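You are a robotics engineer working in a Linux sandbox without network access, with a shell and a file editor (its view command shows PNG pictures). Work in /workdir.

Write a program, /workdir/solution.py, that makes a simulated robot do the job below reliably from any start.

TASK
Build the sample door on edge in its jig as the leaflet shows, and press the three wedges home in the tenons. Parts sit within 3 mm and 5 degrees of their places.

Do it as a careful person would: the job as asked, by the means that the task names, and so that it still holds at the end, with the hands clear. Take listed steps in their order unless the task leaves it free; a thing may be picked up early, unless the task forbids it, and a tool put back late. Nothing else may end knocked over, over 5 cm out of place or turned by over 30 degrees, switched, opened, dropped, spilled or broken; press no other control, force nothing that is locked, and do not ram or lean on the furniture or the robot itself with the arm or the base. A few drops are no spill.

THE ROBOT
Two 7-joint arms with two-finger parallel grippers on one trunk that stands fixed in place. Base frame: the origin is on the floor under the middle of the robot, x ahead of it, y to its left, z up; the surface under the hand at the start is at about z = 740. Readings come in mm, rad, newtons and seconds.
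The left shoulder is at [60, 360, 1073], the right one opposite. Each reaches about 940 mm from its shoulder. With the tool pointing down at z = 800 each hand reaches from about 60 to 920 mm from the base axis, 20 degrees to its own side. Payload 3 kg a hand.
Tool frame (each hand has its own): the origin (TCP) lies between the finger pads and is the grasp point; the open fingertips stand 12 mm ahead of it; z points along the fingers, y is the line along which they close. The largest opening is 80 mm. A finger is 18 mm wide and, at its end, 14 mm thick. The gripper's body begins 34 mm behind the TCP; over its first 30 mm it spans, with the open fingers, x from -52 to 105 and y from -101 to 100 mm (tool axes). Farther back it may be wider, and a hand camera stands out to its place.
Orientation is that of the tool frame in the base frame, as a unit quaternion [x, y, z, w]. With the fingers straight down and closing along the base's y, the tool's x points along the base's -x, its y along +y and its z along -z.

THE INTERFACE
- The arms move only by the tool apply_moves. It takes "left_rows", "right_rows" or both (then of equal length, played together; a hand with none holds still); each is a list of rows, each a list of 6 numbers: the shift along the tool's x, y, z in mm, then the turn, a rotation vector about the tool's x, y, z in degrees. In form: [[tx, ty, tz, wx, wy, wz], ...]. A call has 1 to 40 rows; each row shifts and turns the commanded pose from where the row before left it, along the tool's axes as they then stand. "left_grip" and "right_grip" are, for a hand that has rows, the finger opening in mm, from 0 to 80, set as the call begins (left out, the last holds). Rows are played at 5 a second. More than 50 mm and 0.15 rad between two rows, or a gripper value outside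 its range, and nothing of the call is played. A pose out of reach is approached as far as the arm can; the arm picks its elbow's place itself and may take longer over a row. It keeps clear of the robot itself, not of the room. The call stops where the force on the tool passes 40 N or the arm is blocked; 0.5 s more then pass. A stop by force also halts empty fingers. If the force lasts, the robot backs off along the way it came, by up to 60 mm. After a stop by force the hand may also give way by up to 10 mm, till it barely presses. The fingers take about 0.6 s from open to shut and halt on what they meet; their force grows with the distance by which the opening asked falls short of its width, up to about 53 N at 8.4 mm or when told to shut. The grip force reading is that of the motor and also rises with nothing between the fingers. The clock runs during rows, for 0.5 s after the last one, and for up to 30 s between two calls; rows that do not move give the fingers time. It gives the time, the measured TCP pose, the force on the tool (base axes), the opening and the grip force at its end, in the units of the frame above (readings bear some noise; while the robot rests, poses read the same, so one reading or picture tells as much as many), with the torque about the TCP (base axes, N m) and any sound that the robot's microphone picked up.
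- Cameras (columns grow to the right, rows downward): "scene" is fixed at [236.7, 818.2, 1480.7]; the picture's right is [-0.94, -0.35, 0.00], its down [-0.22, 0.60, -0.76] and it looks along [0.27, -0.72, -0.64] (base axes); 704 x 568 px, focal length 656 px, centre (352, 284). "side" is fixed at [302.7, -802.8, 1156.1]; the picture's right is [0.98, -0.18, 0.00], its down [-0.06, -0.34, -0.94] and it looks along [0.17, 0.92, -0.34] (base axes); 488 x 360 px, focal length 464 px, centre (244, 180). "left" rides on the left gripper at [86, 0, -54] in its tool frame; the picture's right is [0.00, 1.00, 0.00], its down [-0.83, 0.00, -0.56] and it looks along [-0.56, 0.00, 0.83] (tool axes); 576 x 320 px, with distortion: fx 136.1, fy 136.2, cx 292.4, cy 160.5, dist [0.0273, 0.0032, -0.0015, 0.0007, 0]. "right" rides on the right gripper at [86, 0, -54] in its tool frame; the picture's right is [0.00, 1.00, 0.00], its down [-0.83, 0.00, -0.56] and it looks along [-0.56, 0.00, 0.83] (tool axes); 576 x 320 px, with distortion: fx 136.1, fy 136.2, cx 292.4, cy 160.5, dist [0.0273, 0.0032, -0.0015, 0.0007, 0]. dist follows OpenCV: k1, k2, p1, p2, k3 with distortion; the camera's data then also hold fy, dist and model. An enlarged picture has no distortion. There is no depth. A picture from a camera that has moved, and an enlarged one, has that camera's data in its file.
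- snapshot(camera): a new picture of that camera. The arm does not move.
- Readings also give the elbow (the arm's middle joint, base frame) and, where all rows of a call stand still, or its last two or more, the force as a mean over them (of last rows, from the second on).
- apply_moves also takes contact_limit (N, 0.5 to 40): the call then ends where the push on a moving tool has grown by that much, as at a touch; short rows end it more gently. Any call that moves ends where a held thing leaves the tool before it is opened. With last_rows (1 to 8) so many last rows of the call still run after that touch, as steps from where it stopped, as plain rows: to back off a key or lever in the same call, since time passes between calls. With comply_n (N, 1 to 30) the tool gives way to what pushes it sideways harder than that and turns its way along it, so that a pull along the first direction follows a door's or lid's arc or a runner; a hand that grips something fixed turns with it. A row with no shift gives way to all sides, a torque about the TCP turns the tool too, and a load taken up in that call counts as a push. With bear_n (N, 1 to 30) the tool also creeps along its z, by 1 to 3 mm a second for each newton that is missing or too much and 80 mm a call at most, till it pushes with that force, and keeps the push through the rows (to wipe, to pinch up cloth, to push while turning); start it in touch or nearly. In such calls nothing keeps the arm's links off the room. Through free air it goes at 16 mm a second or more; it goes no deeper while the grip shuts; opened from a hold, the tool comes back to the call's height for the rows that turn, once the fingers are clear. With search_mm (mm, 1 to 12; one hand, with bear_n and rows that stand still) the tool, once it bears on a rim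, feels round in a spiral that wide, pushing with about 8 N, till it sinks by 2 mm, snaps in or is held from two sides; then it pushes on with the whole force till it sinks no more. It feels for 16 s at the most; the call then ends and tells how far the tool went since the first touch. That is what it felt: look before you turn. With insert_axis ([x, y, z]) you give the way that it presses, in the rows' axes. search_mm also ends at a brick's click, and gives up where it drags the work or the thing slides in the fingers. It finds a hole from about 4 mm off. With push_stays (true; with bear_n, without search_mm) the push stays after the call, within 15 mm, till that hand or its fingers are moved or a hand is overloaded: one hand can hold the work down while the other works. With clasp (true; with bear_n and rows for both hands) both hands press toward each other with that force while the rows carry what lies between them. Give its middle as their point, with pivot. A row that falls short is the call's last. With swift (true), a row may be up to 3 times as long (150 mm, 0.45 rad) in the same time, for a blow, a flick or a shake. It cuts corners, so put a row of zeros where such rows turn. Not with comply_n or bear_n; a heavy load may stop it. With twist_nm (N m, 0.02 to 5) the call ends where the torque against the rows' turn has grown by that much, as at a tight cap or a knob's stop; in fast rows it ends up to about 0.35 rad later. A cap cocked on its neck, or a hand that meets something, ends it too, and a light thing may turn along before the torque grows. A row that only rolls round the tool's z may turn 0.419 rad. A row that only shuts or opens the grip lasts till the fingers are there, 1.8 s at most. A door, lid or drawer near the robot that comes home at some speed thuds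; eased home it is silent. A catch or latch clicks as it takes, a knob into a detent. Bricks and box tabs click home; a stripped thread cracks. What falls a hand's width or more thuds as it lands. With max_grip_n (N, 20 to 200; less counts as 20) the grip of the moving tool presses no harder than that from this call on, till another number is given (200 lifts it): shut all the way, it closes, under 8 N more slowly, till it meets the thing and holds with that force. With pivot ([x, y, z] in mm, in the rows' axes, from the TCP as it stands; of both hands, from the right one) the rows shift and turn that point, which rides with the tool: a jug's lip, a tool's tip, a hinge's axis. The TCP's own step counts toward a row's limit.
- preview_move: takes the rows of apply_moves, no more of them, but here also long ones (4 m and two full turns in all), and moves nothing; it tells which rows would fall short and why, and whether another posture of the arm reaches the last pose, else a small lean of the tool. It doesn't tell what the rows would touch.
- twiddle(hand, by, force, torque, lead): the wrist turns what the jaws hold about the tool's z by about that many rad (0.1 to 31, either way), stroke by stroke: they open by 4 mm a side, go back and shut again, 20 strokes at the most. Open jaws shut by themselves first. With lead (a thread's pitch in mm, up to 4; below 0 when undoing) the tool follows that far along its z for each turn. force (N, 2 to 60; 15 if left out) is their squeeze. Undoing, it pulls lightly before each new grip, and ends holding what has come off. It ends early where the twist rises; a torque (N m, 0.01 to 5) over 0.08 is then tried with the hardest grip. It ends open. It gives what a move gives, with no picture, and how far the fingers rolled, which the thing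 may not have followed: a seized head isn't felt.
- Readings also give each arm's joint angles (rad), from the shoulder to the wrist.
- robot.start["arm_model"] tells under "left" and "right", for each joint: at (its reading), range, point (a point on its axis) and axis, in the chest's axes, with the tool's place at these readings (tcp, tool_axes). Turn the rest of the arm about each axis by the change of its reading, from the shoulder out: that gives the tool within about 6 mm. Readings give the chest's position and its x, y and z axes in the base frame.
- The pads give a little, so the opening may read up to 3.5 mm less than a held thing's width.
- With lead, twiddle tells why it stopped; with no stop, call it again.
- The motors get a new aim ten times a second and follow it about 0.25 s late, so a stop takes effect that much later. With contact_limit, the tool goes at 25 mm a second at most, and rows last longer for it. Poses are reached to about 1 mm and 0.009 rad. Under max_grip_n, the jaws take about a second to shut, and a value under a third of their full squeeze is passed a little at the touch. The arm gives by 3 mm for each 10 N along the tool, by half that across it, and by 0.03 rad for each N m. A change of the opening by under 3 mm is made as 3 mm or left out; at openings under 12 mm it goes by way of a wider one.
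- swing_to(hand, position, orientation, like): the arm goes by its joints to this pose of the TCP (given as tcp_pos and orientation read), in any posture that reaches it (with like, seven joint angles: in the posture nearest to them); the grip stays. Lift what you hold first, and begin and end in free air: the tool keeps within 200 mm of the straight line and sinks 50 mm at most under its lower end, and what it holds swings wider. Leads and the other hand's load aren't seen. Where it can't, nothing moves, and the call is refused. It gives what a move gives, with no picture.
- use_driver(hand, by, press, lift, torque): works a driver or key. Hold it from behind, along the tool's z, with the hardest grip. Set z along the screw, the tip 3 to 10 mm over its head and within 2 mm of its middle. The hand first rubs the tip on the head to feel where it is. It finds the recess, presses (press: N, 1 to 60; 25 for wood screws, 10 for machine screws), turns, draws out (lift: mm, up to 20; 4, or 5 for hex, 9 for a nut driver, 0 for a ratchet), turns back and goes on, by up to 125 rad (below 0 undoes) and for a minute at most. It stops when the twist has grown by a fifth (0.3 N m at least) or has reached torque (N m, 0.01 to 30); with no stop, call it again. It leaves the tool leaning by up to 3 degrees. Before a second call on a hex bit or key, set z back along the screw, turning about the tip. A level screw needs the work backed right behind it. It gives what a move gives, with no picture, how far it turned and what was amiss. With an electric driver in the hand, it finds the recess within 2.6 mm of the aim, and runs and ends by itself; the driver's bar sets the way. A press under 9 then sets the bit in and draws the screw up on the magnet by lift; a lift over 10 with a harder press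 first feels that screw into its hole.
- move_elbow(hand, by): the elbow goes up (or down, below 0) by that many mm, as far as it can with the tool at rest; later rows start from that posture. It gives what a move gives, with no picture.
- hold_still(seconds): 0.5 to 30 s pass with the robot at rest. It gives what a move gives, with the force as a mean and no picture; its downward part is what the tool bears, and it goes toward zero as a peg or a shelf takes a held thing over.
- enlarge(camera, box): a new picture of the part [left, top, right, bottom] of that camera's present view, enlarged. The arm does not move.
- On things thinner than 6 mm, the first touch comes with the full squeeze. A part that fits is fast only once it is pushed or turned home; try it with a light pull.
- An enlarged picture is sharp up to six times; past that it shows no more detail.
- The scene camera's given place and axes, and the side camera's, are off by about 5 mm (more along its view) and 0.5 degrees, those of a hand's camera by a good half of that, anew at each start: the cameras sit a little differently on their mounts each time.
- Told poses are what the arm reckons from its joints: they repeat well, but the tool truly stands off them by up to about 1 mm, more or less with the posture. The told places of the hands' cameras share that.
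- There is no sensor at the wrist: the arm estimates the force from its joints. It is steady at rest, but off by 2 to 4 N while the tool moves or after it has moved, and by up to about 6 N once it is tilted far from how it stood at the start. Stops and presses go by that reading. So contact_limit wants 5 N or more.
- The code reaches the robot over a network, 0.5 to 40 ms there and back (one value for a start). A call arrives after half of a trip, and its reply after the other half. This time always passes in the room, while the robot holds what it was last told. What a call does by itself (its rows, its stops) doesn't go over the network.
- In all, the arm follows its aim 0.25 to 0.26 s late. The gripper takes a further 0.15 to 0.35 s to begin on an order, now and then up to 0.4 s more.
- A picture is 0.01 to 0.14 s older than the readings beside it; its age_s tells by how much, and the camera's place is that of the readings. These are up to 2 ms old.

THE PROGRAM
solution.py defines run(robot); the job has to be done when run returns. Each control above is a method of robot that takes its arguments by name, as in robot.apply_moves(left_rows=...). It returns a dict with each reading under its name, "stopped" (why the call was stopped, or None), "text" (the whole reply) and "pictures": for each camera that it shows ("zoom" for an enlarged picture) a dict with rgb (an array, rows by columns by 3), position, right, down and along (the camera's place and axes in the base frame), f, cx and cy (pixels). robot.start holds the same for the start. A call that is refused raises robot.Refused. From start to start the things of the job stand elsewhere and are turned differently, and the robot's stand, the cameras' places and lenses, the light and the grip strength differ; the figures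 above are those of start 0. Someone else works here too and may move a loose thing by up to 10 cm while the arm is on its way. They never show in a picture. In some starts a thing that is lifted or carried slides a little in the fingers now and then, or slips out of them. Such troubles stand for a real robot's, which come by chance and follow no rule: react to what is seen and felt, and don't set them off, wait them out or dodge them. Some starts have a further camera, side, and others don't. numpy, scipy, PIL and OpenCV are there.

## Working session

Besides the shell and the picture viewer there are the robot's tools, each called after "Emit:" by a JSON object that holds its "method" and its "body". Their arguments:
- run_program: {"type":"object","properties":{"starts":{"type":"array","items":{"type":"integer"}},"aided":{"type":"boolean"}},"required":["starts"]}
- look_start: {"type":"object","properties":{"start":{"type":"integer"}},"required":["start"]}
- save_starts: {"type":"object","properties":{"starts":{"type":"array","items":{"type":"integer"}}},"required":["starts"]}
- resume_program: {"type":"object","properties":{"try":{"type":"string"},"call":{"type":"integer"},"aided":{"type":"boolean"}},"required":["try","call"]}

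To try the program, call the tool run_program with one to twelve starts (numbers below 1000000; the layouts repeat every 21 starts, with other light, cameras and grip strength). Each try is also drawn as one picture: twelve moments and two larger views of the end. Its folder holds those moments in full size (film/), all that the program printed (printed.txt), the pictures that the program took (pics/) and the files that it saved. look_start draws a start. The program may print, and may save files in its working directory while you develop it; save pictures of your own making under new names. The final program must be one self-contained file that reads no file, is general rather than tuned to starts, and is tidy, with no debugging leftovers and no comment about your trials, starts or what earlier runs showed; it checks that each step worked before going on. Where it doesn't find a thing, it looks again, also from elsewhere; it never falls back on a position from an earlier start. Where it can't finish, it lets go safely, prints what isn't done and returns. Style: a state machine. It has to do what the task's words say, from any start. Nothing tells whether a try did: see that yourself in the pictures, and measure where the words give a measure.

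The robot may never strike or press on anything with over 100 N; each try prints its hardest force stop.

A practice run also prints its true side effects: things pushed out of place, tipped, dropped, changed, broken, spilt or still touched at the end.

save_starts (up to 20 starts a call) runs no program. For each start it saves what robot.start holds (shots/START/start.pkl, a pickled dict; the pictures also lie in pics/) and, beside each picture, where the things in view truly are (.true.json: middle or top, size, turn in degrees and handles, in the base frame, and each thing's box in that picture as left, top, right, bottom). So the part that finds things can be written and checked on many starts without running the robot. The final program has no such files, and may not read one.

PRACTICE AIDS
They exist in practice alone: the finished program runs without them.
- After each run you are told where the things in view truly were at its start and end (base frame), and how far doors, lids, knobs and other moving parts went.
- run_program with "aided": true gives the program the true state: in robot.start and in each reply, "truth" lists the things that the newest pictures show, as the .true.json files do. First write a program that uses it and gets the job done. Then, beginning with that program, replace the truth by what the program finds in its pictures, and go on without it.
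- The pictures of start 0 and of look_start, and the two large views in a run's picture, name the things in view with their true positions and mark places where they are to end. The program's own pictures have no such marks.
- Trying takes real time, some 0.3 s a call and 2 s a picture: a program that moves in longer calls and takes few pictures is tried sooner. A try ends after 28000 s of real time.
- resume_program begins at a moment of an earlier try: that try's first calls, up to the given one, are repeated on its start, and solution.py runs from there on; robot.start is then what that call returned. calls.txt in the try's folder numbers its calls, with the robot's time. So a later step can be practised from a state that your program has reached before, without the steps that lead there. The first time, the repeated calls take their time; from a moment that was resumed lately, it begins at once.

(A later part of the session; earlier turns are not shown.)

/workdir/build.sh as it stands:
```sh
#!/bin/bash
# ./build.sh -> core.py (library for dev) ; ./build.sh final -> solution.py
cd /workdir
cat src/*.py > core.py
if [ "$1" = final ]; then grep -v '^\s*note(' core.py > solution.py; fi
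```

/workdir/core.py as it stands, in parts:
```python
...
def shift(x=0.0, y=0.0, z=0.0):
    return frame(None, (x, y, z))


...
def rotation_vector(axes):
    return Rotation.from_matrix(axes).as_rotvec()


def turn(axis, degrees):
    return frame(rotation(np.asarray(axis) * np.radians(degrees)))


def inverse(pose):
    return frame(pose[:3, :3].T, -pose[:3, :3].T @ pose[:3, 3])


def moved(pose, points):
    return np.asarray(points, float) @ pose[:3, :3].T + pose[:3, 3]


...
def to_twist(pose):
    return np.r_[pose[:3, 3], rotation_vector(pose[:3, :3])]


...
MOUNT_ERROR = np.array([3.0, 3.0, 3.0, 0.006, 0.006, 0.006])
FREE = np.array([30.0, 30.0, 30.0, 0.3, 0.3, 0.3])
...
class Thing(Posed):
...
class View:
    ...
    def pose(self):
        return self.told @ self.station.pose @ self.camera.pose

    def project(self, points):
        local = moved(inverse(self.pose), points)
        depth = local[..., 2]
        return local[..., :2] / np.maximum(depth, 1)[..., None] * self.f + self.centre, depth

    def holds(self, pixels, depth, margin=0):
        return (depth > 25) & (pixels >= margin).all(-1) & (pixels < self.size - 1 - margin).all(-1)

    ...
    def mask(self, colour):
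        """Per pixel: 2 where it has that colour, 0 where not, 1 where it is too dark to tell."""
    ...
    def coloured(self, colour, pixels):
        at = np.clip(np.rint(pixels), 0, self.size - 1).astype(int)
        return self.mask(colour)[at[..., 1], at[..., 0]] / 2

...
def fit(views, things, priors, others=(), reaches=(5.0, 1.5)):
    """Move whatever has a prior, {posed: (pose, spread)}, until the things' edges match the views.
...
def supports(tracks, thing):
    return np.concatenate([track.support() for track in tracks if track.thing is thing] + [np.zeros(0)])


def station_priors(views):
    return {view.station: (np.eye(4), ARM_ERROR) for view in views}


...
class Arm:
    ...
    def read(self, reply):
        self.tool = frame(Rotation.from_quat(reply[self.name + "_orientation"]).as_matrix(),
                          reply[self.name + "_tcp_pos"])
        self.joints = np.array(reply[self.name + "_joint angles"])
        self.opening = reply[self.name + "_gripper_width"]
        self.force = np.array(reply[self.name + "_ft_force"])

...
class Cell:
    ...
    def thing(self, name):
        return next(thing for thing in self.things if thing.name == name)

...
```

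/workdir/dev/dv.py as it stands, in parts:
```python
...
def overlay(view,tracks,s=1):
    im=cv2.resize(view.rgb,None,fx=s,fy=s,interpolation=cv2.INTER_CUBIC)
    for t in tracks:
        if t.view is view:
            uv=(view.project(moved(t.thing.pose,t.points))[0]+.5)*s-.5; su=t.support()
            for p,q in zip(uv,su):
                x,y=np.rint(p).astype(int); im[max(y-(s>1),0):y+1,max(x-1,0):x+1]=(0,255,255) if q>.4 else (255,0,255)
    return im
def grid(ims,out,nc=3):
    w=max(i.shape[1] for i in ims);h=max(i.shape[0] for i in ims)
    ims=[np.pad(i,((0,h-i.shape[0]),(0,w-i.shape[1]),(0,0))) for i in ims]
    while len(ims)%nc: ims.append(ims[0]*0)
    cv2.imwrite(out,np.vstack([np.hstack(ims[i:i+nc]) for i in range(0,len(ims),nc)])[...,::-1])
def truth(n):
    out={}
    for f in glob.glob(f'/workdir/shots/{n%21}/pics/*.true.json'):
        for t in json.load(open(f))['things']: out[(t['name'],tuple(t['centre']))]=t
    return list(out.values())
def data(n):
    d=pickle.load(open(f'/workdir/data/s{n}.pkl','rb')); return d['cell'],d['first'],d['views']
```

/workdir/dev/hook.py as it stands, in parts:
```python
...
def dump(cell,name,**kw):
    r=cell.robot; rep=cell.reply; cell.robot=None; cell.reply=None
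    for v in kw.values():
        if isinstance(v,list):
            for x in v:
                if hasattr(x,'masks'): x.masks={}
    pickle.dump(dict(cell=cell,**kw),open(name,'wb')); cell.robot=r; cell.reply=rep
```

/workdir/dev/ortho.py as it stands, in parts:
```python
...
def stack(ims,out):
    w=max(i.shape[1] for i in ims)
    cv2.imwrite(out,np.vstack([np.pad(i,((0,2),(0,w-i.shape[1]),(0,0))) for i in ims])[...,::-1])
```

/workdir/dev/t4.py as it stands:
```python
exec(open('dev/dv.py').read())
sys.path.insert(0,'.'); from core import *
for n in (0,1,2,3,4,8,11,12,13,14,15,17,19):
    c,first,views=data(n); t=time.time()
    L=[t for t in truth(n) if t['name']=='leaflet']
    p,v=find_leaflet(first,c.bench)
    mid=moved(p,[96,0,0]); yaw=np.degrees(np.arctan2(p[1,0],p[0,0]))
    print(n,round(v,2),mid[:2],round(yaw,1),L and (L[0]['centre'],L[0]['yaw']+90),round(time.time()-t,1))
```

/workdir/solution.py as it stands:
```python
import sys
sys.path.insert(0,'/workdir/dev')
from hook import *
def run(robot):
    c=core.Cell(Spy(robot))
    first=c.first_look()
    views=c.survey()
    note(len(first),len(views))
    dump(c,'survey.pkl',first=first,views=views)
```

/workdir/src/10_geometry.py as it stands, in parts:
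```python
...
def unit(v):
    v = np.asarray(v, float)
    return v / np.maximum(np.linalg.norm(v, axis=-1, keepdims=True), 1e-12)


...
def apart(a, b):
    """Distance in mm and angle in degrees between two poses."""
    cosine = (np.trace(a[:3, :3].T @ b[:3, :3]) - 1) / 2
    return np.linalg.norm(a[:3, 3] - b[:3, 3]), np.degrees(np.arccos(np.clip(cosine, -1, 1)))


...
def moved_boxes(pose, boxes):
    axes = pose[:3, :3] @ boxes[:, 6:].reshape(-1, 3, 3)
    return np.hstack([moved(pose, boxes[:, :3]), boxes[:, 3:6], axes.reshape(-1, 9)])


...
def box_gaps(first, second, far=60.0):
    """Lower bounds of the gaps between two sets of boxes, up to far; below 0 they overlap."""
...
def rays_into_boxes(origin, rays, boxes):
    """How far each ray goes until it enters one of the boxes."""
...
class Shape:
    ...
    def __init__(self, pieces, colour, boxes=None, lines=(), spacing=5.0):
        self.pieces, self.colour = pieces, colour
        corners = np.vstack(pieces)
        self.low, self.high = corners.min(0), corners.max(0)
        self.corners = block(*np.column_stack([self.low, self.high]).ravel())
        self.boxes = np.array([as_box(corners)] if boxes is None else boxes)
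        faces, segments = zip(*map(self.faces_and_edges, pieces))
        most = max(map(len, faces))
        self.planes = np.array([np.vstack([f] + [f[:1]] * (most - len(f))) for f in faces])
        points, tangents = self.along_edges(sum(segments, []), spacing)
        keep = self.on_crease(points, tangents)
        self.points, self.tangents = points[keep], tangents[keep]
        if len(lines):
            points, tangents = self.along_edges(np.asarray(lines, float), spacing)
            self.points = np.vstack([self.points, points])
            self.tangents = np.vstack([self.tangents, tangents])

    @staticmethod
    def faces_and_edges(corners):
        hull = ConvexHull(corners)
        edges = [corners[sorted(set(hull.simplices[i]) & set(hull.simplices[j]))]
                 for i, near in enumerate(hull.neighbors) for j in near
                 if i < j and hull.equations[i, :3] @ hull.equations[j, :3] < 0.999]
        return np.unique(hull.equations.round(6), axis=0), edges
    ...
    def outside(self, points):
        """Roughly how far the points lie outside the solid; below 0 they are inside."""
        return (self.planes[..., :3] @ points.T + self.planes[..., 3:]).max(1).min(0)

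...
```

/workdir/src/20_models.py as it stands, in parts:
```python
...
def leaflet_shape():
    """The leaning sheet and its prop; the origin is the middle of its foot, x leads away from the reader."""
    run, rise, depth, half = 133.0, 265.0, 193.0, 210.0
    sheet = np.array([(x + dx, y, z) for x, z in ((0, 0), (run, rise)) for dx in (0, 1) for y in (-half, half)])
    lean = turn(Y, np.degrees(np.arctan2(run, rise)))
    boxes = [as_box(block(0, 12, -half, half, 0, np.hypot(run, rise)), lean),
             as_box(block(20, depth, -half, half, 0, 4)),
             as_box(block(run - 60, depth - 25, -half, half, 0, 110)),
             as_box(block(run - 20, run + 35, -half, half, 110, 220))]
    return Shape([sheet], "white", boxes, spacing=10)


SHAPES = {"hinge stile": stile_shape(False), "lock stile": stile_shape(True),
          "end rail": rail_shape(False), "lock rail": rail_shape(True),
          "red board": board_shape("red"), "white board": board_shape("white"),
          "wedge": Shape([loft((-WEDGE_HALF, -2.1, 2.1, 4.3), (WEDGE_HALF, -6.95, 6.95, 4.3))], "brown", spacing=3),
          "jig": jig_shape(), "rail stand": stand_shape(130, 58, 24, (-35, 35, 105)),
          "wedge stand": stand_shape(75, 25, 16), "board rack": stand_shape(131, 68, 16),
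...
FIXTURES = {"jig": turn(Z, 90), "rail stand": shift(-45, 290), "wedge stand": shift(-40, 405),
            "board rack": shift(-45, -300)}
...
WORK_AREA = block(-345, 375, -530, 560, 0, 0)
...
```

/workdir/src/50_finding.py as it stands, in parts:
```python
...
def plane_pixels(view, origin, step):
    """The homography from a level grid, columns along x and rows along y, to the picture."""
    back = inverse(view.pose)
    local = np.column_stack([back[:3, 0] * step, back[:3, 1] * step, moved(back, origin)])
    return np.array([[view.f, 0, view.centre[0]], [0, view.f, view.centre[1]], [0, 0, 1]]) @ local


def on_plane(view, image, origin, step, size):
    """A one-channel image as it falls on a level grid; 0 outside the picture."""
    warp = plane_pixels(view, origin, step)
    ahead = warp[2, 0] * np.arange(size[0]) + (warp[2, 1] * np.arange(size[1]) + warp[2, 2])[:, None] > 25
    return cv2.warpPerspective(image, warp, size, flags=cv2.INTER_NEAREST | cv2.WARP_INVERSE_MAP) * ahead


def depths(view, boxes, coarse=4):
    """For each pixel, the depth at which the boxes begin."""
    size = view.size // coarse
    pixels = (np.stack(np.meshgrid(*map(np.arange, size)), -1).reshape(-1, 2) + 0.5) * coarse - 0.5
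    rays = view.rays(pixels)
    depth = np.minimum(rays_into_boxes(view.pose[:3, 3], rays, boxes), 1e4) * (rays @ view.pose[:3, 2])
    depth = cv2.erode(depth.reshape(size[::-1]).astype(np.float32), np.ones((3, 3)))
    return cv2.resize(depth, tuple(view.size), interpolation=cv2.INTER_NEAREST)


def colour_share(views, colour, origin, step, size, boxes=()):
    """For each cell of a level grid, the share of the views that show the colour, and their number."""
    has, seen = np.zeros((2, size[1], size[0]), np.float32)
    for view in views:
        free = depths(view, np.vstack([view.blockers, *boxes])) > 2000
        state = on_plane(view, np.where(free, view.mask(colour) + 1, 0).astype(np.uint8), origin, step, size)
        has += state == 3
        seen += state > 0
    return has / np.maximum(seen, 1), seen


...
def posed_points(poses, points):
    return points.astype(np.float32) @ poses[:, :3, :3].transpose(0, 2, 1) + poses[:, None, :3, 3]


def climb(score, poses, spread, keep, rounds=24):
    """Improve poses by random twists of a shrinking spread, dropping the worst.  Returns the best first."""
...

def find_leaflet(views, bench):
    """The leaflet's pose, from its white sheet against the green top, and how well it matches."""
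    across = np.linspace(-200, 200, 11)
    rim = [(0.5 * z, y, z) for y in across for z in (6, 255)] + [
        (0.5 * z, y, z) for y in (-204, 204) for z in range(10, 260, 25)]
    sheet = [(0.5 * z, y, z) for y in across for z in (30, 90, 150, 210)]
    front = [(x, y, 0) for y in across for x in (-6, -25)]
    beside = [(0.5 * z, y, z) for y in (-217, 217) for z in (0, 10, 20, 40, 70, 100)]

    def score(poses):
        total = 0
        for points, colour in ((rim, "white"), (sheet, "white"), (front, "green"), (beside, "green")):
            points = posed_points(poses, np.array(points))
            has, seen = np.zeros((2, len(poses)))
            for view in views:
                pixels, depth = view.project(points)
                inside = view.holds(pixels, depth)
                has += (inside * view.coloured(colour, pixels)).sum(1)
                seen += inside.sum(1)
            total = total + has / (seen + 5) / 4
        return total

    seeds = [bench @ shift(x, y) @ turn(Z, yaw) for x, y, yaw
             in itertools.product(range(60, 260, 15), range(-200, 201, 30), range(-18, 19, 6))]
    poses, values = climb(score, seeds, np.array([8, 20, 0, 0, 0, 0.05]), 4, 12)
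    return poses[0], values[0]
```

View /workdir/pics/m0.png

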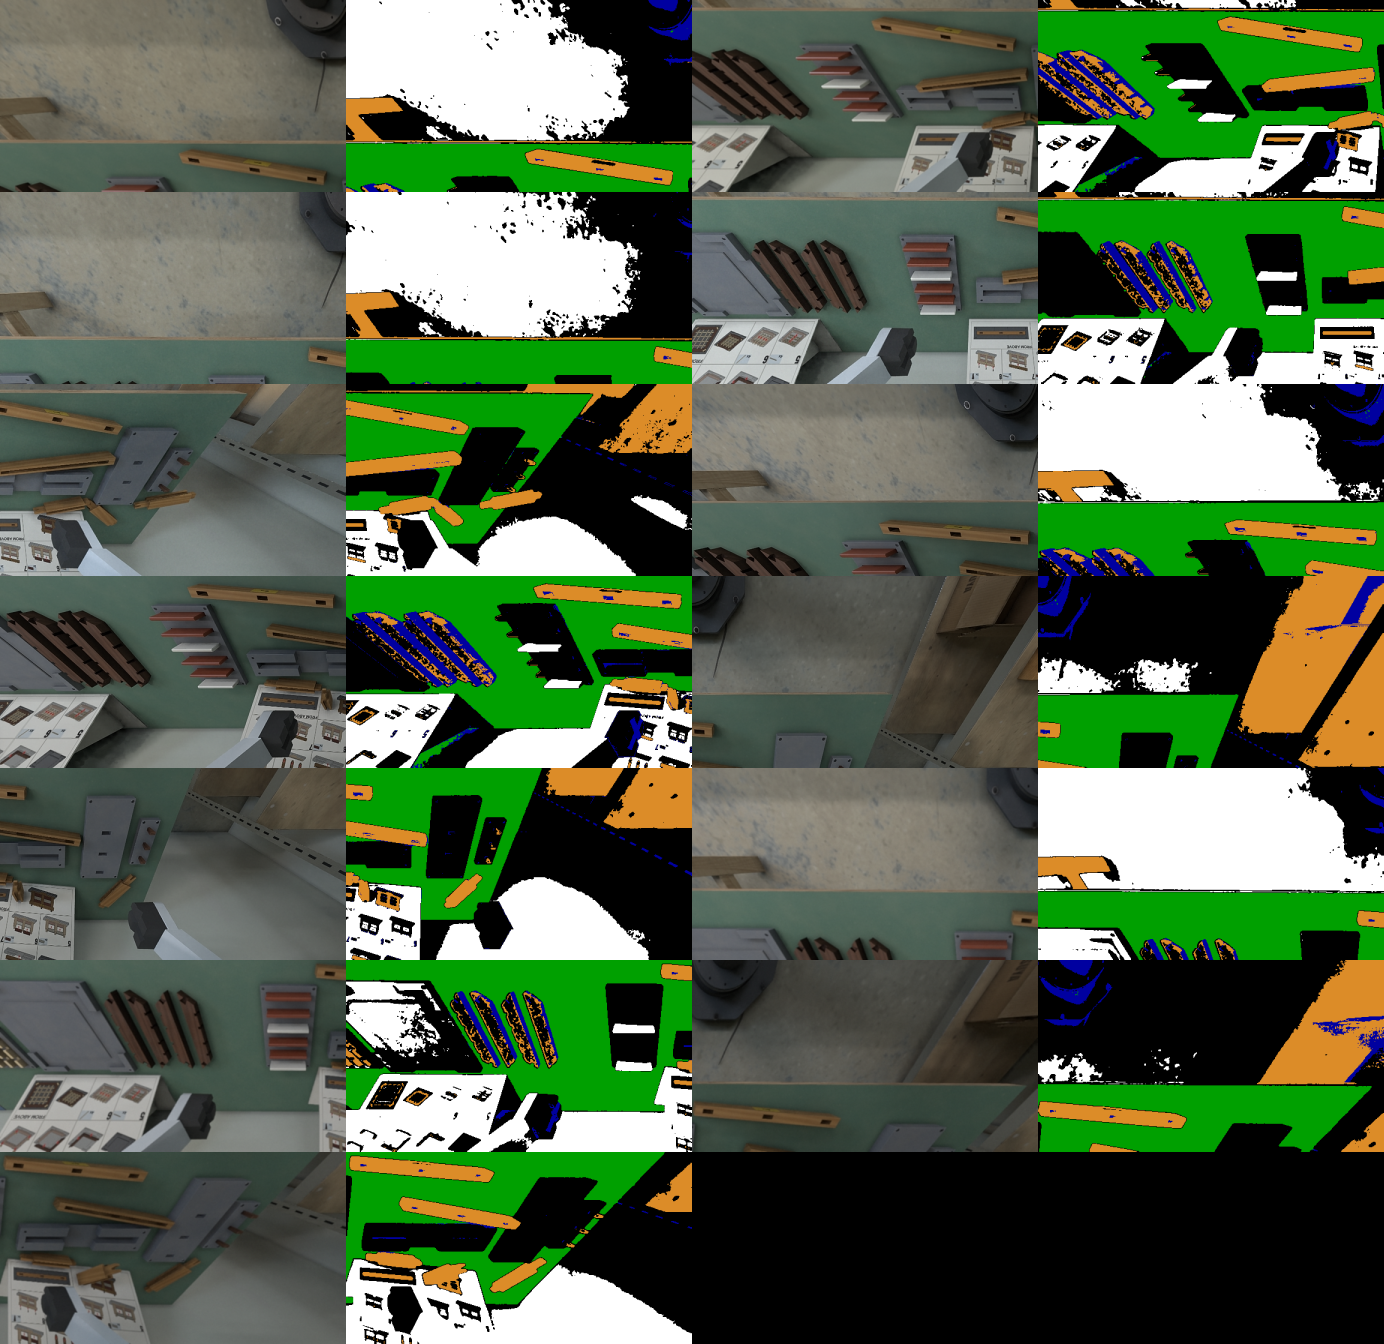

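```bash
cd /workdir && python3 - <<'EOF'
s=open('src/50_finding.py').read()
i=s.index('def find_leaflet')
s=s[:i]+'''def find_leaflet(views, bench):
    """The leaflet's pose, from its white sheet against the green top, and how well it matches."""
    across = np.linspace(-200, 200, 11)
    groups = [([(0.5 * z, y, z) for y in across for z in (5, 14)], "white"),
              ([(0.5 * z, y, z) for y in across for z in (40, 80, 140)], "white"),
              ([(x, y, 0) for y in across for x in (-5, -20)], "green")]
    for side, (y, colour) in itertools.product((-1, 1), ((203, "white"), (217, "green"))):
        groups.append(([(0.5 * z, side * y, z) for z in (0, 8, 16, 25, 40, 60)], colour))

    def score(poses):
        total = 0
        for points, colour in groups:
            points = posed_points(poses, np.array(points))
            votes = {"white": 0.5, "green": 0.5}
            for view in views:
                pixels, depth = view.project(points)
                for name in votes:
                    votes[name] += (view.holds(pixels, depth) & (view.coloured(name, pixels) == 1)).sum(1)
            total += np.log(0.1 + votes[colour] / sum(votes.values())) / len(groups)
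        return np.exp(total) - 0.1

    seeds = [bench @ shift(x, y) @ turn(Z, yaw) for x, y, yaw
             in itertools.product(range(60, 260, 15), range(-200, 201, 20), range(-18, 19, 6))]
    poses, values = climb(score, seeds, np.array([8, 15, 0, 0, 0, 0.05]), 4, 12)
    return poses[0], values[0]
'''
open('src/50_finding.py','w').write(s)
EOF
./build.sh; python3 dev/t4.py
```

```text
0 0.96 [797.5    9.73] -0.5 ([795.0, 9.0, 873.0], -1.0) 0.6
1 0.97 [875.97 -55.62] -3.9 ([871.0, -53.0, 873.0], -3.0) 0.5
2 0.97 [840.56 -76.22] 0.4 ([840.0, -80.0, 873.0], 0.0) 0.5
3 0.95 [943.49 -78.41] -0.3 ([940.0, -80.0, 873.0], 0.0) 0.5
4 0.97 [829.76 -29.32] 2.0 ([827.0, -36.0, 873.0], 2.0) 0.5
8 0.94 [691.69 -28.94] -0.7 ([690.0, -30.0, 873.0], 0.0) 0.6
11 0.93 [718.24 126.38] 0.5 ([721.0, 124.0, 873.0], 0.0) 0.5
12 0.96 [882.97 -33.05] -2.8 [] 0.5
13 0.97 [887.06 -52.85] -4.8 ([877.0, -54.0, 873.0], -5.0) 0.5
14 0.97 [690.75  14.88] -0.9 ([687.0, 13.0, 873.0], -1.0) 0.5
15 0.95 [829.64 103.15] 2.9 ([826.0, 109.0, 873.0], 2.0) 0.5
17 0.91 [829.43  58.59] -1.8 ([826.0, 63.0, 873.0], -2.0) 0.5
19 0.91 [881.26  62.59] -7.5 ([872.0, 67.0, 873.0], -7.0) 0.5
```

```bash
cd /workdir && cat > dev/t6.py <<'EOF'
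exec(open('dev/dv.py').read())
sys.path.insert(0,'.'); from core import *
for n in (0,1,2,3,4,8,11,12,13,14,15,17,19):
    c,first,views=data(n); t=time.time(); V=first+views
    L=[t for t in truth(n) if t['name']=='leaflet']
    lf=c.thing('leaflet'); lf.pose=find_leaflet(first,c.bench)[0]
    fx=[t for t in c.things if t.name!='leaflet']
    pri={t:(t.pose.copy(),np.array([6,6,2,.002,.002,.02])) for t in fx}
    pri.update({a.camera:(np.eye(4),MOUNT_ERROR) for a in c.arms}); pri.update(station_priors(V))
    tr,cov=fit(V,fx,pri,c.things,(9,4,1.5))
    jig=c.thing('jig').pose@inverse(FIXTURES['jig'])
    print(n,'jig',jig[:3,3],np.degrees(rotation_vector(jig[:3,:3])),[ (inverse(jig)@t.pose)[:3,3].round(1).tolist() for t in fx[1:]],[round(supports(tr,t).mean(),2) for t in fx],round(time.time()-t,1))
    print('   mounts',[to_twist(a.camera.pose)*[1,1,1,57,57,57] for a in c.arms])
    tr2,cov=fit(V,[lf],{lf:(lf.pose.copy(),np.array([10,10,1,.001,.1,.05]))},c.things,(12,6,2))
    p=lf.pose
    print('   leaflet',moved(p,[96,0,0]),np.degrees(rotation_vector(p[:3,:3])),round(supports(tr2,lf).mean(),2),L and (L[0]['centre'],L[0]['yaw']+90))
    if n==3: grid([cv2.resize(overlay(v,tr+tr2),None,fx=.8,fy=.8,interpolation=cv2.INTER_AREA) for v in views[1::2]],'pics/m0.png',3)
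EOF
python3 dev/t6.py
```

```text
0 jig [555.11  19.48 740.76] [ 0.02 -0.03 -0.03] [[-45.2, 290.7, -0.1], [-40.1, 406.1, -0.4], [-44.9, -300.8, -0.1]] [np.float64(0.72), np.float64(0.76), np.float64(0.71), np.float64(0.63)] 1.4
   mounts [array([ 1.39,  2.07, -0.77,  0.23, -0.08,  0.04]), array([ 1.62, -1.39,  2.25,  0.06, -0.15,  0.08])]
   leaflet [794.55   8.5  739.8 ] [ 0.02  2.97 -0.78] 0.8 ([795.0, 9.0, 873.0], -1.0)
1 jig [655.3  -29.79 739.79] [-0.02  0.    0.04] [[-45.0, 290.6, -0.1], [-39.8, 405.9, -0.7], [-44.9, -300.6, -0.0]] [np.float64(0.73), np.float64(0.73), np.float64(0.65), np.float64(0.59)] 1.4
   mounts [array([ 0.86, -1.27, -0.21, -0.04,  0.09,  0.03]), array([-0.12, -1.76, -5.61, -0.15,  0.24,  0.07])]
   leaflet [870.67 -52.67 738.63] [ 0.1   2.9  -3.36] 0.87 ([871.0, -53.0, 873.0], -3.0)
2 jig [606.12 -80.39 739.87] [ 0.01 -0.02  0.  ] [[-45.4, 290.7, 0.3], [-40.3, 405.8, 0.0], [-44.7, -300.9, -0.3]] [np.float64(0.74), np.float64(0.78), np.float64(0.68), np.float64(0.59)] 1.5
   mounts [array([ 2.04,  3.  , -8.94,  0.01,  0.06,  0.07]), array([-0.59, -3.49, -0.89, -0.11,  0.  , -0.12])]
   leaflet [840.32 -80.24 737.73] [0.08 3.05 0.26] 0.76 ([840.0, -80.0, 873.0], 0.0)
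3 jig [705.91 -79.34 739.6 ] [ 0.05  0.01 -0.01] [[-44.9, 290.5, 0.3], [-39.8, 405.7, 0.0], [-44.8, -300.6, -0.2]] [np.float64(0.7), np.float64(0.78), np.float64(0.71), np.float64(0.56)] 1.5
   mounts [array([ 1.04, -0.66, -5.21,  0.08,  0.05, -0.03]), array([-1.2 , -1.71, -0.74,  0.05,  0.15, -0.09])]
   leaflet [940.29 -79.84 738.02] [ 0.01  2.99 -0.08] 0.7 ([940.0, -80.0, 873.0], 0.0)
4 jig [606.15  20.34 739.36] [ 0.04 -0.   -0.09] [[-45.3, 290.7, -0.0], [-40.3, 405.9, -0.4], [-44.8, -300.8, -0.1]] [np.float64(0.75), np.float64(0.6), np.float64(0.7), np.float64(0.63)] 1.4
   mounts [array([ 0.39,  1.5 , -2.63,  0.19, -0.31, -0.21]), array([-2.6 ,  0.17, -3.71, -0.07, -0.14, -0.05])]
   leaflet [827.67 -35.83 738.51] [-0.05  2.75  2.47] 0.79 ([827.0, -36.0, 873.0], 2.0)
8 jig [455.91 -29.41 741.07] [-0.04 -0.01  0.09] [[-45.1, 290.6, 0.1], [-40.2, 405.9, -0.3], [-45.2, -300.8, -0.2]] [np.float64(0.65), np.float64(0.79), np.float64(0.72), np.float64(0.66)] 1.5
   mounts [array([-2.09,  0.51,  2.63,  0.08,  0.07,  0.2 ]), array([-1.42, -3.71,  2.27,  0.01,  0.05,  0.15])]
   leaflet [689.77 -29.08 740.42] [-0.02  2.95  0.08] 0.86 ([690.0, -30.0, 873.0], 0.0)
11 jig [504.67  69.86 740.15] [ 0.01 -0.04 -0.07] [[-45.2, 290.5, -0.0], [-40.2, 405.8, -0.3], [-44.9, -300.6, -0.1]] [np.float64(0.74), np.float64(0.74), np.float64(0.69), np.float64(0.64)] 1.5
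   mounts [array([ 0.58,  1.77, -1.8 ,  0.22,  0.03, -0.1 ]), array([ 0.61,  1.23,  0.06, -0.03, -0.18,  0.26])]
   leaflet [719.75 124.23 739.31] [ 0.02  3.15 -0.06] 0.67 ([721.0, 124.0, 873.0], 0.0)
12 jig [655.32  19.   740.03] [-0.01 -0.01  0.03] [[-45.1, 290.6, -0.0], [-39.9, 405.9, -0.3], [-45.1, -300.6, -0.0]] [np.float64(0.72), np.float64(0.76), np.float64(0.69), np.float64(0.6)] 1.5
   mounts [array([ 1.  ,  0.82,  1.48,  0.2 , -0.21,  0.15]), array([-1.65,  0.72,  1.97, -0.25,  0.21,  0.06])]
   leaflet [881.82 -35.14 739.45] [ 0.07  2.79 -1.72] 0.88 []
13 jig [ 656.56 -129.99  739.71] [-0.03 -0.   -0.01] [[-45.1, 290.5, -0.1], [-39.8, 405.7, -0.6], [-44.9, -300.6, 0.2]] [np.float64(0.55), np.float64(0.71), np.float64(0.7), np.float64(0.51)] 1.5
   mounts [array([ 1.48, -1.09, -5.34,  0.26, -0.11,  0.01]), array([ 0.06, -1.93, -1.44,  0.17, -0.04, -0.17])]
   leaflet [878.03 -53.87 737.89] [ 0.16  3.27 -4.81] 0.81 ([877.0, -54.0, 873.0], -5.0)
14 jig [456.46 -29.83 740.19] [ 0.01 -0.03 -0.02] [[-45.1, 290.7, 0.1], [-40.3, 406.0, -0.3], [-45.2, -300.8, -0.3]] [np.float64(0.76), np.float64(0.81), np.float64(0.76), np.float64(0.7)] 1.5
   mounts [array([ 1.87,  2.03, -2.79,  0.24, -0.25, -0.4 ]), array([-2.53,  0.49, -0.71,  0.08,  0.02,  0.03])]
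   leaflet [693.7   13.45 744.27] [ 0.01  1.67 -0.79] 0.57 ([687.0, 13.0, 873.0], -1.0)
15 jig [605.44  18.78 740.11] [-0.01 -0.02 -0.08] [[-45.1, 290.5, -0.0], [-39.9, 405.6, -0.5], [-44.7, -300.6, -0.1]] [np.float64(0.74), np.float64(0.72), np.float64(0.64), np.float64(0.52)] 1.5
   mounts [array([ 1.01,  0.88, -5.6 ,  0.07,  0.18, -0.03]), array([ 2.21, -0.7 , -0.65, -0.14,  0.  , -0.07])]
   leaflet [825.67 108.01 738.46] [-0.07  3.41  1.85] 0.76 ([826.0, 109.0, 873.0], 2.0)
17 jig [605.75  69.49 740.39] [ 0.04 -0.02  0.01] [[-45.1, 290.5, -0.1], [-39.9, 405.7, -0.4], [-45.2, -300.6, -0.1]] [np.float64(0.71), np.float64(0.74), np.float64(0.74), np.float64(0.6)] 1.5
   mounts [array([ 1.23,  1.04,  0.63,  0.09,  0.16, -0.23]), array([-0.47, -1.62,  1.43, -0.28, -0.32, -0.11])]
   leaflet [825.72  62.93 739.68] [ 0.08  3.15 -2.34] 0.74 ([826.0, 63.0, 873.0], -2.0)
19 jig [656.59  69.21 740.  ] [-0.03 -0.    0.01] [[-44.9, 290.7, -0.0], [-39.5, 406.1, -0.6], [-45.2, -300.5, -0.1]] [np.float64(0.71), np.float64(0.7), np.float64(0.67), np.float64(0.59)] 1.5
   mounts [array([-0.02,  0.02, -0.19,  0.25, -0.02,  0.23]), array([ 1.79, -1.7 , -4.85,  0.12,  0.27, -0.35])]
   leaflet [872.38  66.85 739.08] [ 0.27  3.27 -7.1 ] 0.59 ([872.0, 67.0, 873.0], -7.0)
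```

```bash
cd /workdir && sed -i 's/run, rise, depth, half = 133.0, 265.0, 193.0, 210.0/run, rise, depth, half = 151.0, 265.0, 193.0, 210.0/' src/20_models.py && sed -i 's/0\.5 \* z/0.57 * z/g' src/50_finding.py && cat >> src/50_finding.py <<'EOF'


class Hull:
    """The room over the bench that looks like one colour from all sides and that no known thing explains."""

    STEP, HEIGHT = 3.5, 180.0

    def __init__(self, views, colour, area, known):
        self.views, self.low = views, area.min(0)
        size = np.ceil(np.r_[(area.max(0) - self.low)[:2], self.HEIGHT] / self.STEP).astype(int)
        self.low[2] += self.STEP / 2
        self.against, has = np.zeros((2, *size[::-1]), np.uint8)
        boxes = [thing.boxes() for thing in known]
        for view in views:
            free, state = depths(view, np.vstack([view.blockers, *boxes])), view.mask(colour) + 1
            for k in range(size[2]):
                plane = self.low + k * self.STEP * Z, self.STEP, tuple(size[:2])
                seen = on_plane(view, state, *plane, free)
                has[k] += seen == 3
                self.against[k] += seen == 1
        self.cells = np.nonzero((has >= 2) & (self.against <= (has >= 4)))
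        self.points = self.low + np.column_stack(self.cells[::-1]) * self.STEP
        self.votes = np.zeros((len(views), len(self.points)), bool)
        for view, votes in zip(views, self.votes):
            pixels, depth = view.project(self.points)
            votes[:] = view.holds(pixels, depth) & (view.coloured(colour, pixels) == 1)
        self.solid = np.zeros(self.against.shape, bool)
        self.fresh, self.field = None, None
        self.explain([thing for thing in known if thing.shape.colour == colour], known)

    def explain(self, things, solids):
        """Give the pixels that show these things no more say, and keep the search out of the solids."""
        for view, votes in zip(self.views, self.votes):
            if things and votes.any():
                boxes, eye = np.vstack([thing.boxes() for thing in things]), view.pose[:3, 3]
                boxes[:, 3:6] += 1.5
                votes[votes] = np.isinf(rays_into_boxes(eye, unit(self.points[votes] - eye), boxes))
        for box in (box for thing in solids for box in thing.boxes()):
            axes = box[6:].reshape(3, 3)
            reach = np.abs(axes) @ box[3:6]
            low, high = (np.clip((box[:3] + side * reach - self.low) / self.STEP + 0.5, 0, self.solid.shape[::-1])
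                         .astype(int) for side in (-1, 1))
            window = tuple(slice(a, b) for a, b in zip(low[::-1], high[::-1]))
            places = self.low + np.moveaxis(np.mgrid[window][::-1], 0, -1) * self.STEP
            self.solid[window] |= (np.abs((places - box[:3]) @ axes) < box[3:6] - 1).all(-1)
        self.fresh = np.minimum(self.votes.sum(0), 4) / 4 * ~self.solid[self.cells]
        field = np.zeros(self.solid.shape, np.float32)
        field[self.cells] = self.fresh
        field -= np.where(self.solid, 1, 0.4 * np.minimum(self.against, 2))
        self.field = np.pad(ndimage.gaussian_filter(field, 0.6), 1, constant_values=-0.8)

    def score(self, poses, points):
        cells = (posed_points(poses, points) - self.low.astype(np.float32)) / self.STEP + 1.5
        i, j, k = np.moveaxis(np.clip(cells.astype(int), 0, np.array(self.field.shape[::-1]) - 1), -1, 0)
        return self.field[k, j, i].mean(1)

    def guesses(self, shape, count):
        """Up to so many different poses in which the shape fills the hull well."""
        chance, size = np.random.default_rng(0), shape.high - shape.low
        weights = self.fresh ** 2
        if weights.sum() < 5:
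            return []
        a, b = self.points[chance.choice(len(weights), (2, 300000), p=weights / weights.sum())]
        length = np.linalg.norm(b - a, axis=1)
        pairs = np.flatnonzero((length > 0.4 * size.max()) & (length < size.max())
                               & (np.abs(b - a)[:, 2] < 0.9 * length))[:6000]
        if not len(pairs):
            return []
        along = unit(b - a)[pairs]
        side = unit(np.cross(Z, along))
        side = np.where(chance.random((len(pairs), 1)) < 0.5, side, np.cross(along, side))
        seeds = np.tile(np.eye(4), (len(pairs), 1, 1))
        seeds[:, :3, :3] = np.roll(np.stack([along, side, np.cross(along, side)], -1), size.argmax(), -1)
        seeds[:, :3, 3] = (a + b)[pairs] / 2
        spread = np.r_[size / 25 + 2, np.where(size == size.max(), 0.3, 14 / size.max())]
        poses, values = climb(lambda trials: self.score(trials, shape.inner), seeds, spread, 24)
        found = []
        for pose, value in zip(poses, values):
            if value > max(0.1, 0.6 * values[0]) and all(apart(pose, other)[0] > 15 for other in found):
                found.append(pose)
        return found[:count]


def showing(views, thing):
    """The views that hold a good part of the thing."""
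    points = moved(thing.pose, thing.shape.points[::4])
    return [view for view in views if view.holds(*view.project(points)).mean() > 0.15]


def place_exactly(views, thing, others, reaches=(5.0, 1.5)):
    """Fit one thing freely.  Returns how well the views then bear it out, from 0 to 1."""
    tracks = fit(showing(views, thing), [thing], {thing: (thing.pose, FREE)}, others, reaches)[0]
    support = supports(tracks, thing)
    return support.sum() / (len(support) + 15)


def pick_out(hull, names, known):
    """The best thing of one of these like-sized kinds in the hull, and how well it is borne out."""
    shape = SHAPES[names[0]]
    axis = np.eye(3)[(shape.high - shape.low).argmax()]
    best = (0.0, None)
    for guess in hull.guesses(shape, 3):
        others = [thing for thing in known if box_gaps(thing.boxes(), moved_boxes(guess, shape.boxes)).min() < 60]
        trials = [Thing(names[0], shape, guess @ turn(axis, roll)) for roll in (0, 45, 90, 135)]
        rough = max(trials, key=lambda thing: place_exactly(hull.views, thing, others, (7.0, 3.0)))
        for name in names:
            for flip in SHAPES[name].flips:
                thing = Thing(name, SHAPES[name], rough.pose @ flip)
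                value = place_exactly(hull.views, thing, others, (4.0, 1.5))
                value *= np.clip(0.6 + hull.score(thing.pose[None], shape.inner)[0], 0, 1)
                best = max(best, (value, thing), key=lambda pair: pair[0])
    return best[1], best[0]
EOF
python3 - <<'EOF'
s=open('/workdir/src/50_finding.py').read()
old=s[s.index('def on_plane'):s.index('def depths')]
new='''def on_plane(view, image, origin, step, size, free):
    """A one-channel image as it falls on a level grid; 0 outside the picture and beyond its free depths."""
    warp = plane_pixels(view, origin, step)
    depth = np.add.outer(np.arange(size[1], dtype=np.float32) * np.float32(warp[2, 1]) + np.float32(warp[2, 2]),
                         np.arange(size[0], dtype=np.float32) * np.float32(warp[2, 0]))
    image, free = (cv2.warpPerspective(each, warp, size, flags=cv2.INTER_NEAREST | cv2.WARP_INVERSE_MAP)
                   for each in (image, free))
    return image * ((depth > 25) & (depth < free))


'''
s=s.replace(old,new)
s=s.replace('''        free = depths(view, np.vstack([view.blockers, *boxes])) > 2000
        state = on_plane(view, np.where(free, view.mask(colour) + 1, 0).astype(np.uint8), origin, step, size)
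''','''        state = on_plane(view, view.mask(colour) + 1, origin, step, size, depths(view, np.vstack([view.blockers, *boxes])))
''')
open('/workdir/src/50_finding.py','w').write(s)
s=open('/workdir/src/10_geometry.py').read()
s=s.replace('''        faces, segments = zip(*map(self.faces_and_edges, pieces))
''','''        self.inner = np.array([box[:3] + point for box in self.boxes for point in itertools.product(
            *(np.linspace(2.5 - half, half - 2.5, 2 + int(half / 8)) for half in box[3:6]))])
        faces, segments = zip(*map(self.faces_and_edges, pieces))
''')
s=s.replace('''            self.tangents = np.vstack([self.tangents, tangents])
''','''            self.tangents = np.vstack([self.tangents, tangents])
        half_turns = [np.eye(4)] + [turn(axis, 180) for axis in (Z, X, Y)]
        self.symmetries = [pose for pose in half_turns if np.abs(self.outside(moved(pose, self.points))).max() < 0.1]
        self.flips = []
        for pose in half_turns:
            if not any(np.allclose(pose, flip @ same) for flip in self.flips for same in self.symmetries):
                self.flips.append(pose)
''')
open('/workdir/src/10_geometry.py','w').write(s)
EOF
./build.sh; cat > dev/t7.py <<'EOF'
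exec(open('dev/dv.py').read())
sys.path.insert(0,'.'); from core import *
print({k:(len(s.symmetries),len(s.flips),len(s.inner),len(s.points)) for k,s in SHAPES.items()})
for n in map(int,sys.argv[1:]):
    c,first,views=data(n); t0=time.time(); V=first+views
    for t in c.things: t.shape=SHAPES[t.name]
    lf=c.thing('leaflet'); lf.pose=find_leaflet(first,c.bench)[0]
    pri={t:(t.pose.copy(),np.array([6,6,2,.002,.002,.02])) for t in c.things}
    pri.update({a.camera:(np.eye(4),MOUNT_ERROR) for a in c.arms}); pri.update(station_priors(V))
    fit(V,c.things,pri,c.things,(9,4,1.5))
    c.bench=c.thing('jig').pose@inverse(FIXTURES['jig'])
    h=Hull(V,'wood',moved(c.bench,WORK_AREA),c.things); print('start',n,'hull',len(h.points),round(time.time()-t0,1))
    T=truth(n); found=[]
    for names in [('hinge stile','lock stile')]*2+[('lock rail','end rail')]*3:
        th,v=pick_out(h,names,c.things)
        if th is None: print('  none'); continue
        c.things.append(th); found.append(th); h.explain([th],[th])
        tt=min(T,key=lambda t:np.linalg.norm(t['centre']-th.pose[:3,3]))
        print('  ',th.name,round(v,2),th.pose[:3,3],'err',np.linalg.norm(tt['centre']-th.pose[:3,3]).round(1),'' if tt['name']==th.name else '!!'+tt['name'],'up',th.pose[2,:3],round(time.time()-t0,1))
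    print('   left',(h.fresh**2).sum())
    pickle.dump(dict(cell=c,first=first,views=views),open(f'data/d{n}.pkl','wb'))
EOF
python3 dev/t7.py 0 1 2
```

```text
{'hinge stile': (2, 2, 264, 508), 'lock stile': (2, 2, 264, 580), 'end rail': (1, 4, 186, 528), 'lock rail': (2, 2, 186, 628), 'red board': (4, 1, 64, 244), 'white board': (4, 1, 64, 244), 'wedge': (2, 2, 16, 80), 'jig': (2, 2, 750, 642), 'rail stand': (2, 2, 486, 322), 'wedge stand': (2, 2, 165, 148), 'board rack': (2, 2, 540, 256), 'leaflet': (1, 4, 4312, 288)}
start 0 hull 44276 4.1
   hinge stile 0.84 [428.16 -31.79 758.41] err 1.0  up [-0.  0. -1.] 5.5
   hinge stile 0.84 [346.95  50.95 758.34] err 1.1 !!lock stile up [-0.  0. -1.] 6.5
   end rail 0.69 [728.98 436.45 751.19] err 0.5  up [ 0.  1. -0.] 7.4
   end rail 0.8 [407.99 184.59 751.43] err 1.2 !!lock rail up [ 0. -1.  0.] 9.2
   end rail 0.76 [653.19  44.83 751.38] err 0.9  up [0. 1. 0.] 10.2
   left 5050.0625
start 1 hull 49625 3.3
   hinge stile 0.67 [536.86  11.76 757.49] err 1.5  up [ 0.   -0.01 -1.  ] 4.7
   lock stile 0.75 [430.51 118.72 757.34] err 1.8  up [-0. -0.  1.] 5.7
   end rail 0.75 [852.72 266.29 750.12] err 1.6  up [0.02 1.   0.  ] 7.5
   end rail 0.71 [ 571.43 -106.71  757.76] err 0.7 !!lock rail up [-1. -0.  0.] 8.7
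   end rail 0.74 [535.4  159.73 799.7 ] err 1.0  up [0.05 0.89 0.46] 10.1
   left 6849.25
start 2 hull 40449 3.9
   hinge stile 0.75 [505.98 -80.53 757.58] err 0.7  up [-0.    0.01 -1.  ] 5.3
   hinge stile 0.71 [ 467.07 -148.73  757.33] err 1.0 !!lock stile up [-0.    0.01 -1.  ] 6.6
   end rail 0.77 [383.36 108.48 750.49] err 1.0  up [-0.  1.  0.] 8.7
   end rail 0.73 [714.91 218.03 750.67] err 0.3  up [ 0.01 -1.   -0.  ] 10.0
   lock rail 0.35 [ 488.69 -113.26  784.49] err 3.1  up [ 0.58 -0.82 -0.02] 11.7
   left 4477.5625
```

```bash
cd /workdir && python3 - <<'EOF'
s=open('/workdir/src/50_finding.py').read()
s=s[:s.index('def place_exactly')]+'''def place_exactly(views, thing, others, reaches=(5.0, 1.5), spread=FREE):
    """Fit one thing.  Returns the support of each of its visible edge points."""
    return supports(fit(showing(views, thing), [thing], {thing: (thing.pose, spread)}, others, reaches)[0], thing)


def quality(support):
    return support.sum() / (len(support) + 15)


def evidence(support):
    """Edges that are there speak for a guess, missing ones against it."""
    return (support - 0.35).sum()


def variants(names, pose):
    """The things of these kinds, each way round, that have the same outline in that pose."""
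    return [Thing(name, SHAPES[name], pose @ flip) for name in names for flip in SHAPES[name].flips]


def pick_out(hull, names, known):
    """The best thing of one of these like-sized kinds in the hull, and how well it is borne out."""
    shape = SHAPES[names[0]]
    axis = np.eye(3)[(shape.high - shape.low).argmax()]
    best = (None, 0.0)
    for guess in hull.guesses(shape, 3):
        others = [thing for thing in known if box_gaps(thing.boxes(), moved_boxes(guess, shape.boxes)).min() < 60]
        trials = [Thing(names[0], shape, guess @ turn(axis, roll)) for roll in range(0, 180, 30)]
        rough = max(trials, key=lambda thing: quality(place_exactly(hull.views, thing, others, (7.0, 4.0, 2.0))))
        thing, support = max(((thing, place_exactly(hull.views, thing, others, (3.0, 1.5)))
                              for thing in variants(names, rough.pose)), key=lambda pair: evidence(pair[1]))
        value = quality(support) * np.clip(0.6 + hull.score(thing.pose[None], shape.inner)[0], 0, 1)
        if value > best[1]:
            best = thing, value
    return best
'''
open('/workdir/src/50_finding.py','w').write(s)
EOF
./build.sh; export OMP_NUM_THREADS=1 OPENBLAS_NUM_THREADS=1; (python3 dev/t7.py 0 1 2 3 4 8 11 > /tmp/a.txt &  python3 dev/t7.py 12 13 14 15 17 19 > /tmp/b.txt; wait); tail -n +2 /tmp/a.txt /tmp/b.txt | grep -v left
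```

```text
==> /tmp/a.txt <==
start 0 hull 44276 3.7
   hinge stile 0.82 [428.24 -31.83 758.36] err 0.9  up [-0. -0.  1.] 5.4
   lock stile 0.83 [346.95  50.93 758.35] err 1.1  up [-0. -0.  1.] 6.9
   end rail 0.76 [653.19  44.83 751.38] err 0.9  up [0. 1. 0.] 9.4
   end rail 0.69 [728.97 436.45 751.19] err 0.5  up [ 0.  1. -0.] 10.8
   lock rail 0.77 [408.   184.61 751.47] err 1.3  up [-0.  1.  0.] 12.7
start 1 hull 49625 3.8
   hinge stile 0.67 [536.87  11.69 757.36] err 1.5  up [0. 0. 1.] 5.8
   lock stile 0.74 [430.51 118.72 757.33] err 1.8  up [0. 0. 1.] 7.3
   end rail 0.75 [852.72 266.29 750.11] err 1.6  up [0.02 1.   0.  ] 9.9
   lock rail 0.7 [ 571.45 -106.73  757.75] err 0.7  up [1. 0. 0.] 11.5
   end rail 0.74 [535.4  159.73 799.7 ] err 1.0  up [0.05 0.89 0.46] 13.5
start 2 hull 40449 3.9
   hinge stile 0.7 [506.   -80.56 757.47] err 0.8  up [-0. -0.  1.] 6.1
   lock stile 0.7 [ 467.05 -148.74  757.39] err 1.0  up [-0.   -0.01  1.  ] 8.0
   end rail 0.77 [383.36 108.49 750.49] err 1.0  up [-0.  1.  0.] 10.5
   end rail 0.71 [714.89 218.03 750.67] err 0.3  up [-0.01  1.   -0.  ] 11.9
   lock rail 0.57 [ 489.09 -115.15  786.62] err 0.4  up [-0.01  1.   -0.  ] 14.0
start 3 hull 53989 3.3
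   hinge stile 0.77 [633.64 -25.1  757.49] err 1.2  up [ 0.   -0.01  1.  ] 4.9
   lock stile 0.78 [496.87 -47.13 757.46] err 1.0  up [ 0. -0.  1.] 6.6
   lock rail 0.7 [784.61 379.27 750.83] err 1.4  up [-0.  1. -0.] 9.8
   end rail 0.7 [804.2   42.   757.45] err 1.2  up [1. 0. 0.] 12.5
   end rail 0.71 [844.13 193.55 750.4 ] err 1.4  up [ 0.01  1.   -0.  ] 13.9
start 4 hull 44027 3.2
   lock stile 0.8 [515.7   -1.56 757.1 ] err 1.0 !!hinge stile up [-0.    0.01 -1.  ] 5.1
   lock stile 0.79 [399.52  20.34 757.04] err 1.7  up [-0. -0.  1.] 6.5
   end rail 0.76 [718.79 231.19 761.85] err 1.8  up [-0.    0.99  0.17] 9.3
   end rail 0.74 [685.87 149.59 757.25] err 1.3 !!lock rail up [ 1. -0.  0.] 11.0
   end rail 0.78 [671.74 277.32 774.2 ] err 1.7  up [-0.01  1.   -0.  ] 12.6
start 8 hull 40039 3.5
   hinge stile 0.83 [347.59   9.5  758.31] err 0.7  up [0. 0. 1.] 4.9
   lock stile 0.76 [290.48 -29.6  758.38] err 0.8  up [0. 0. 1.] 6.3
   lock rail 0.78 [318.37 113.48 758.32] err 0.9 !!end rail up [ 1.    0.01 -0.  ] 7.9
   end rail 0.7 [232.54 369.02 758.15] err 1.1  up [ 1. -0.  0.] 9.1
   end rail 0.75 [431.77 -93.32 784.78] err 1.1 !!lock rail up [ 1. -0.  0.] 10.8
start 11 hull 42167 3.2
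   hinge stile 0.8 [571.57  68.6  757.53] err 1.6  up [-0.   -0.01  1.  ] 4.6
   lock stile 0.78 [422.8   41.57 757.82] err 1.3  up [0. 0. 1.] 6.1
   lock rail 0.76 [289.59 412.97 750.39] err 1.8  up [-0.02  1.    0.  ] 8.2
   end rail 0.7 [664.69 449.32 750.52] err 0.7  up [-0.01  1.    0.  ] 9.6
   lock rail 0.78 [303.1  169.65 750.81] err 2.0 !!end rail up [ 0. -1. -0.] 10.8

==> /tmp/b.txt <==
start 12 hull 53481 3.9
   hinge stile 0.8 [526.57 -24.81 757.64] err 1.0  up [0. 0. 1.] 5.8
   lock stile 0.79 [ 445.8  -102.95  757.76] err 1.6  up [-0.   -0.01  1.  ] 7.5
   lock rail 0.78 [462.01 203.92 750.7 ] err 1.0  up [-0.  1. -0.] 10.1
   end rail 0.73 [761.76 425.02 750.4 ] err 0.7  up [-0.  1. -0.] 11.3
   end rail 0.66 [893.73 233.37 750.79] err 0.5  up [-0. -1.  0.] 13.4
start 13 hull 39331 3.7
   hinge stile 0.75 [ 568.56 -122.99  757.45] err 0.8  up [0.   0.01 1.  ] 5.5
   lock stile 0.77 [ 443.25 -229.81  757.54] err 0.6  up [-0. -0.  1.] 7.3
   end rail 0.76 [ 654.05 -230.14  773.11] err 1.1 !!lock rail up [ 0.53 -0.85  0.04] 11.8
   end rail 0.75 [475.42  33.46 750.32] err 0.9  up [-0.  1. -0.] 14.9
   end rail 0.67 [653.44  82.78 750.29] err 1.1  up [ 0.  1. -0.] 18.1
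start 14 hull 38163 3.0
   hinge stile 0.72 [355.76   5.11 757.62] err 0.5  up [0.   0.01 1.  ] 4.3
   lock stile 0.78 [297.52 -42.72 757.68] err 0.6  up [-0.  0.  1.] 5.6
   end rail 0.33 [536.94 -11.66 761.42] err 40.5  up [-0.35 -0.94 -0.01] 8.5
   end rail 0.78 [393.66  -1.99 779.23] err 0.4  up [0.03 0.96 0.29] 10.2
   lock rail 0.6 [534.51  61.06 764.93] err 1.2  up [-0.06 -0.98  0.19] 13.2
start 15 hull 39536 3.3
   hinge stile 0.72 [520.    -6.87 757.77] err 1.3  up [0. 0. 1.] 5.4
   lock stile 0.67 [403.13  51.47 757.82] err 1.0  up [ 0. -0.  1.] 6.8
   end rail 0.72 [678.65 144.75 750.79] err 1.3  up [0.01 1.   0.  ] 9.7
   end rail 0.66 [698.32 -65.97 750.86] err 1.2  up [-0.02 -1.    0.  ] 11.4
   lock rail 0.68 [452.19 162.83 766.91] err 1.4  up [ 0.   -0.97  0.23] 13.3
start 17 hull 40725 3.4
   hinge stile 0.8 [675.98  48.78 757.81] err 0.3  up [0. 0. 1.] 5.1
   lock stile 0.81 [ 393.27 -169.52  758.  ] err 0.9  up [-0.  0.  1.] 6.6
   lock rail 0.8 [449.93 175.47 750.98] err 0.5  up [-0.01  1.    0.  ] 9.5
   end rail 0.8 [445.22 275.85 750.85] err 0.8  up [ 0. -1. -0.] 10.9
   end rail 0.75 [561.7  528.79 750.81] err 0.9  up [ 0. -1. -0.] 12.2
start 19 hull 58523 3.7
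   hinge stile 0.8 [572.8  131.16 757.5 ] err 1.3  up [0. 0. 1.] 5.3
   lock stile 0.76 [456.27  -8.13 757.58] err 0.5  up [0. 0. 1.] 6.8
   end rail 0.72 [820.99 431.89 750.16] err 2.2  up [-0.02  1.   -0.  ] 9.4
   end rail 0.67 [741.26  -7.36 757.85] err 1.3  up [ 1.    0.01 -0.  ] 11.1
   lock rail 0.66 [743.2  111.07 818.67] err 0.7  up [ 0.86 -0.07  0.5 ] 13.5
```

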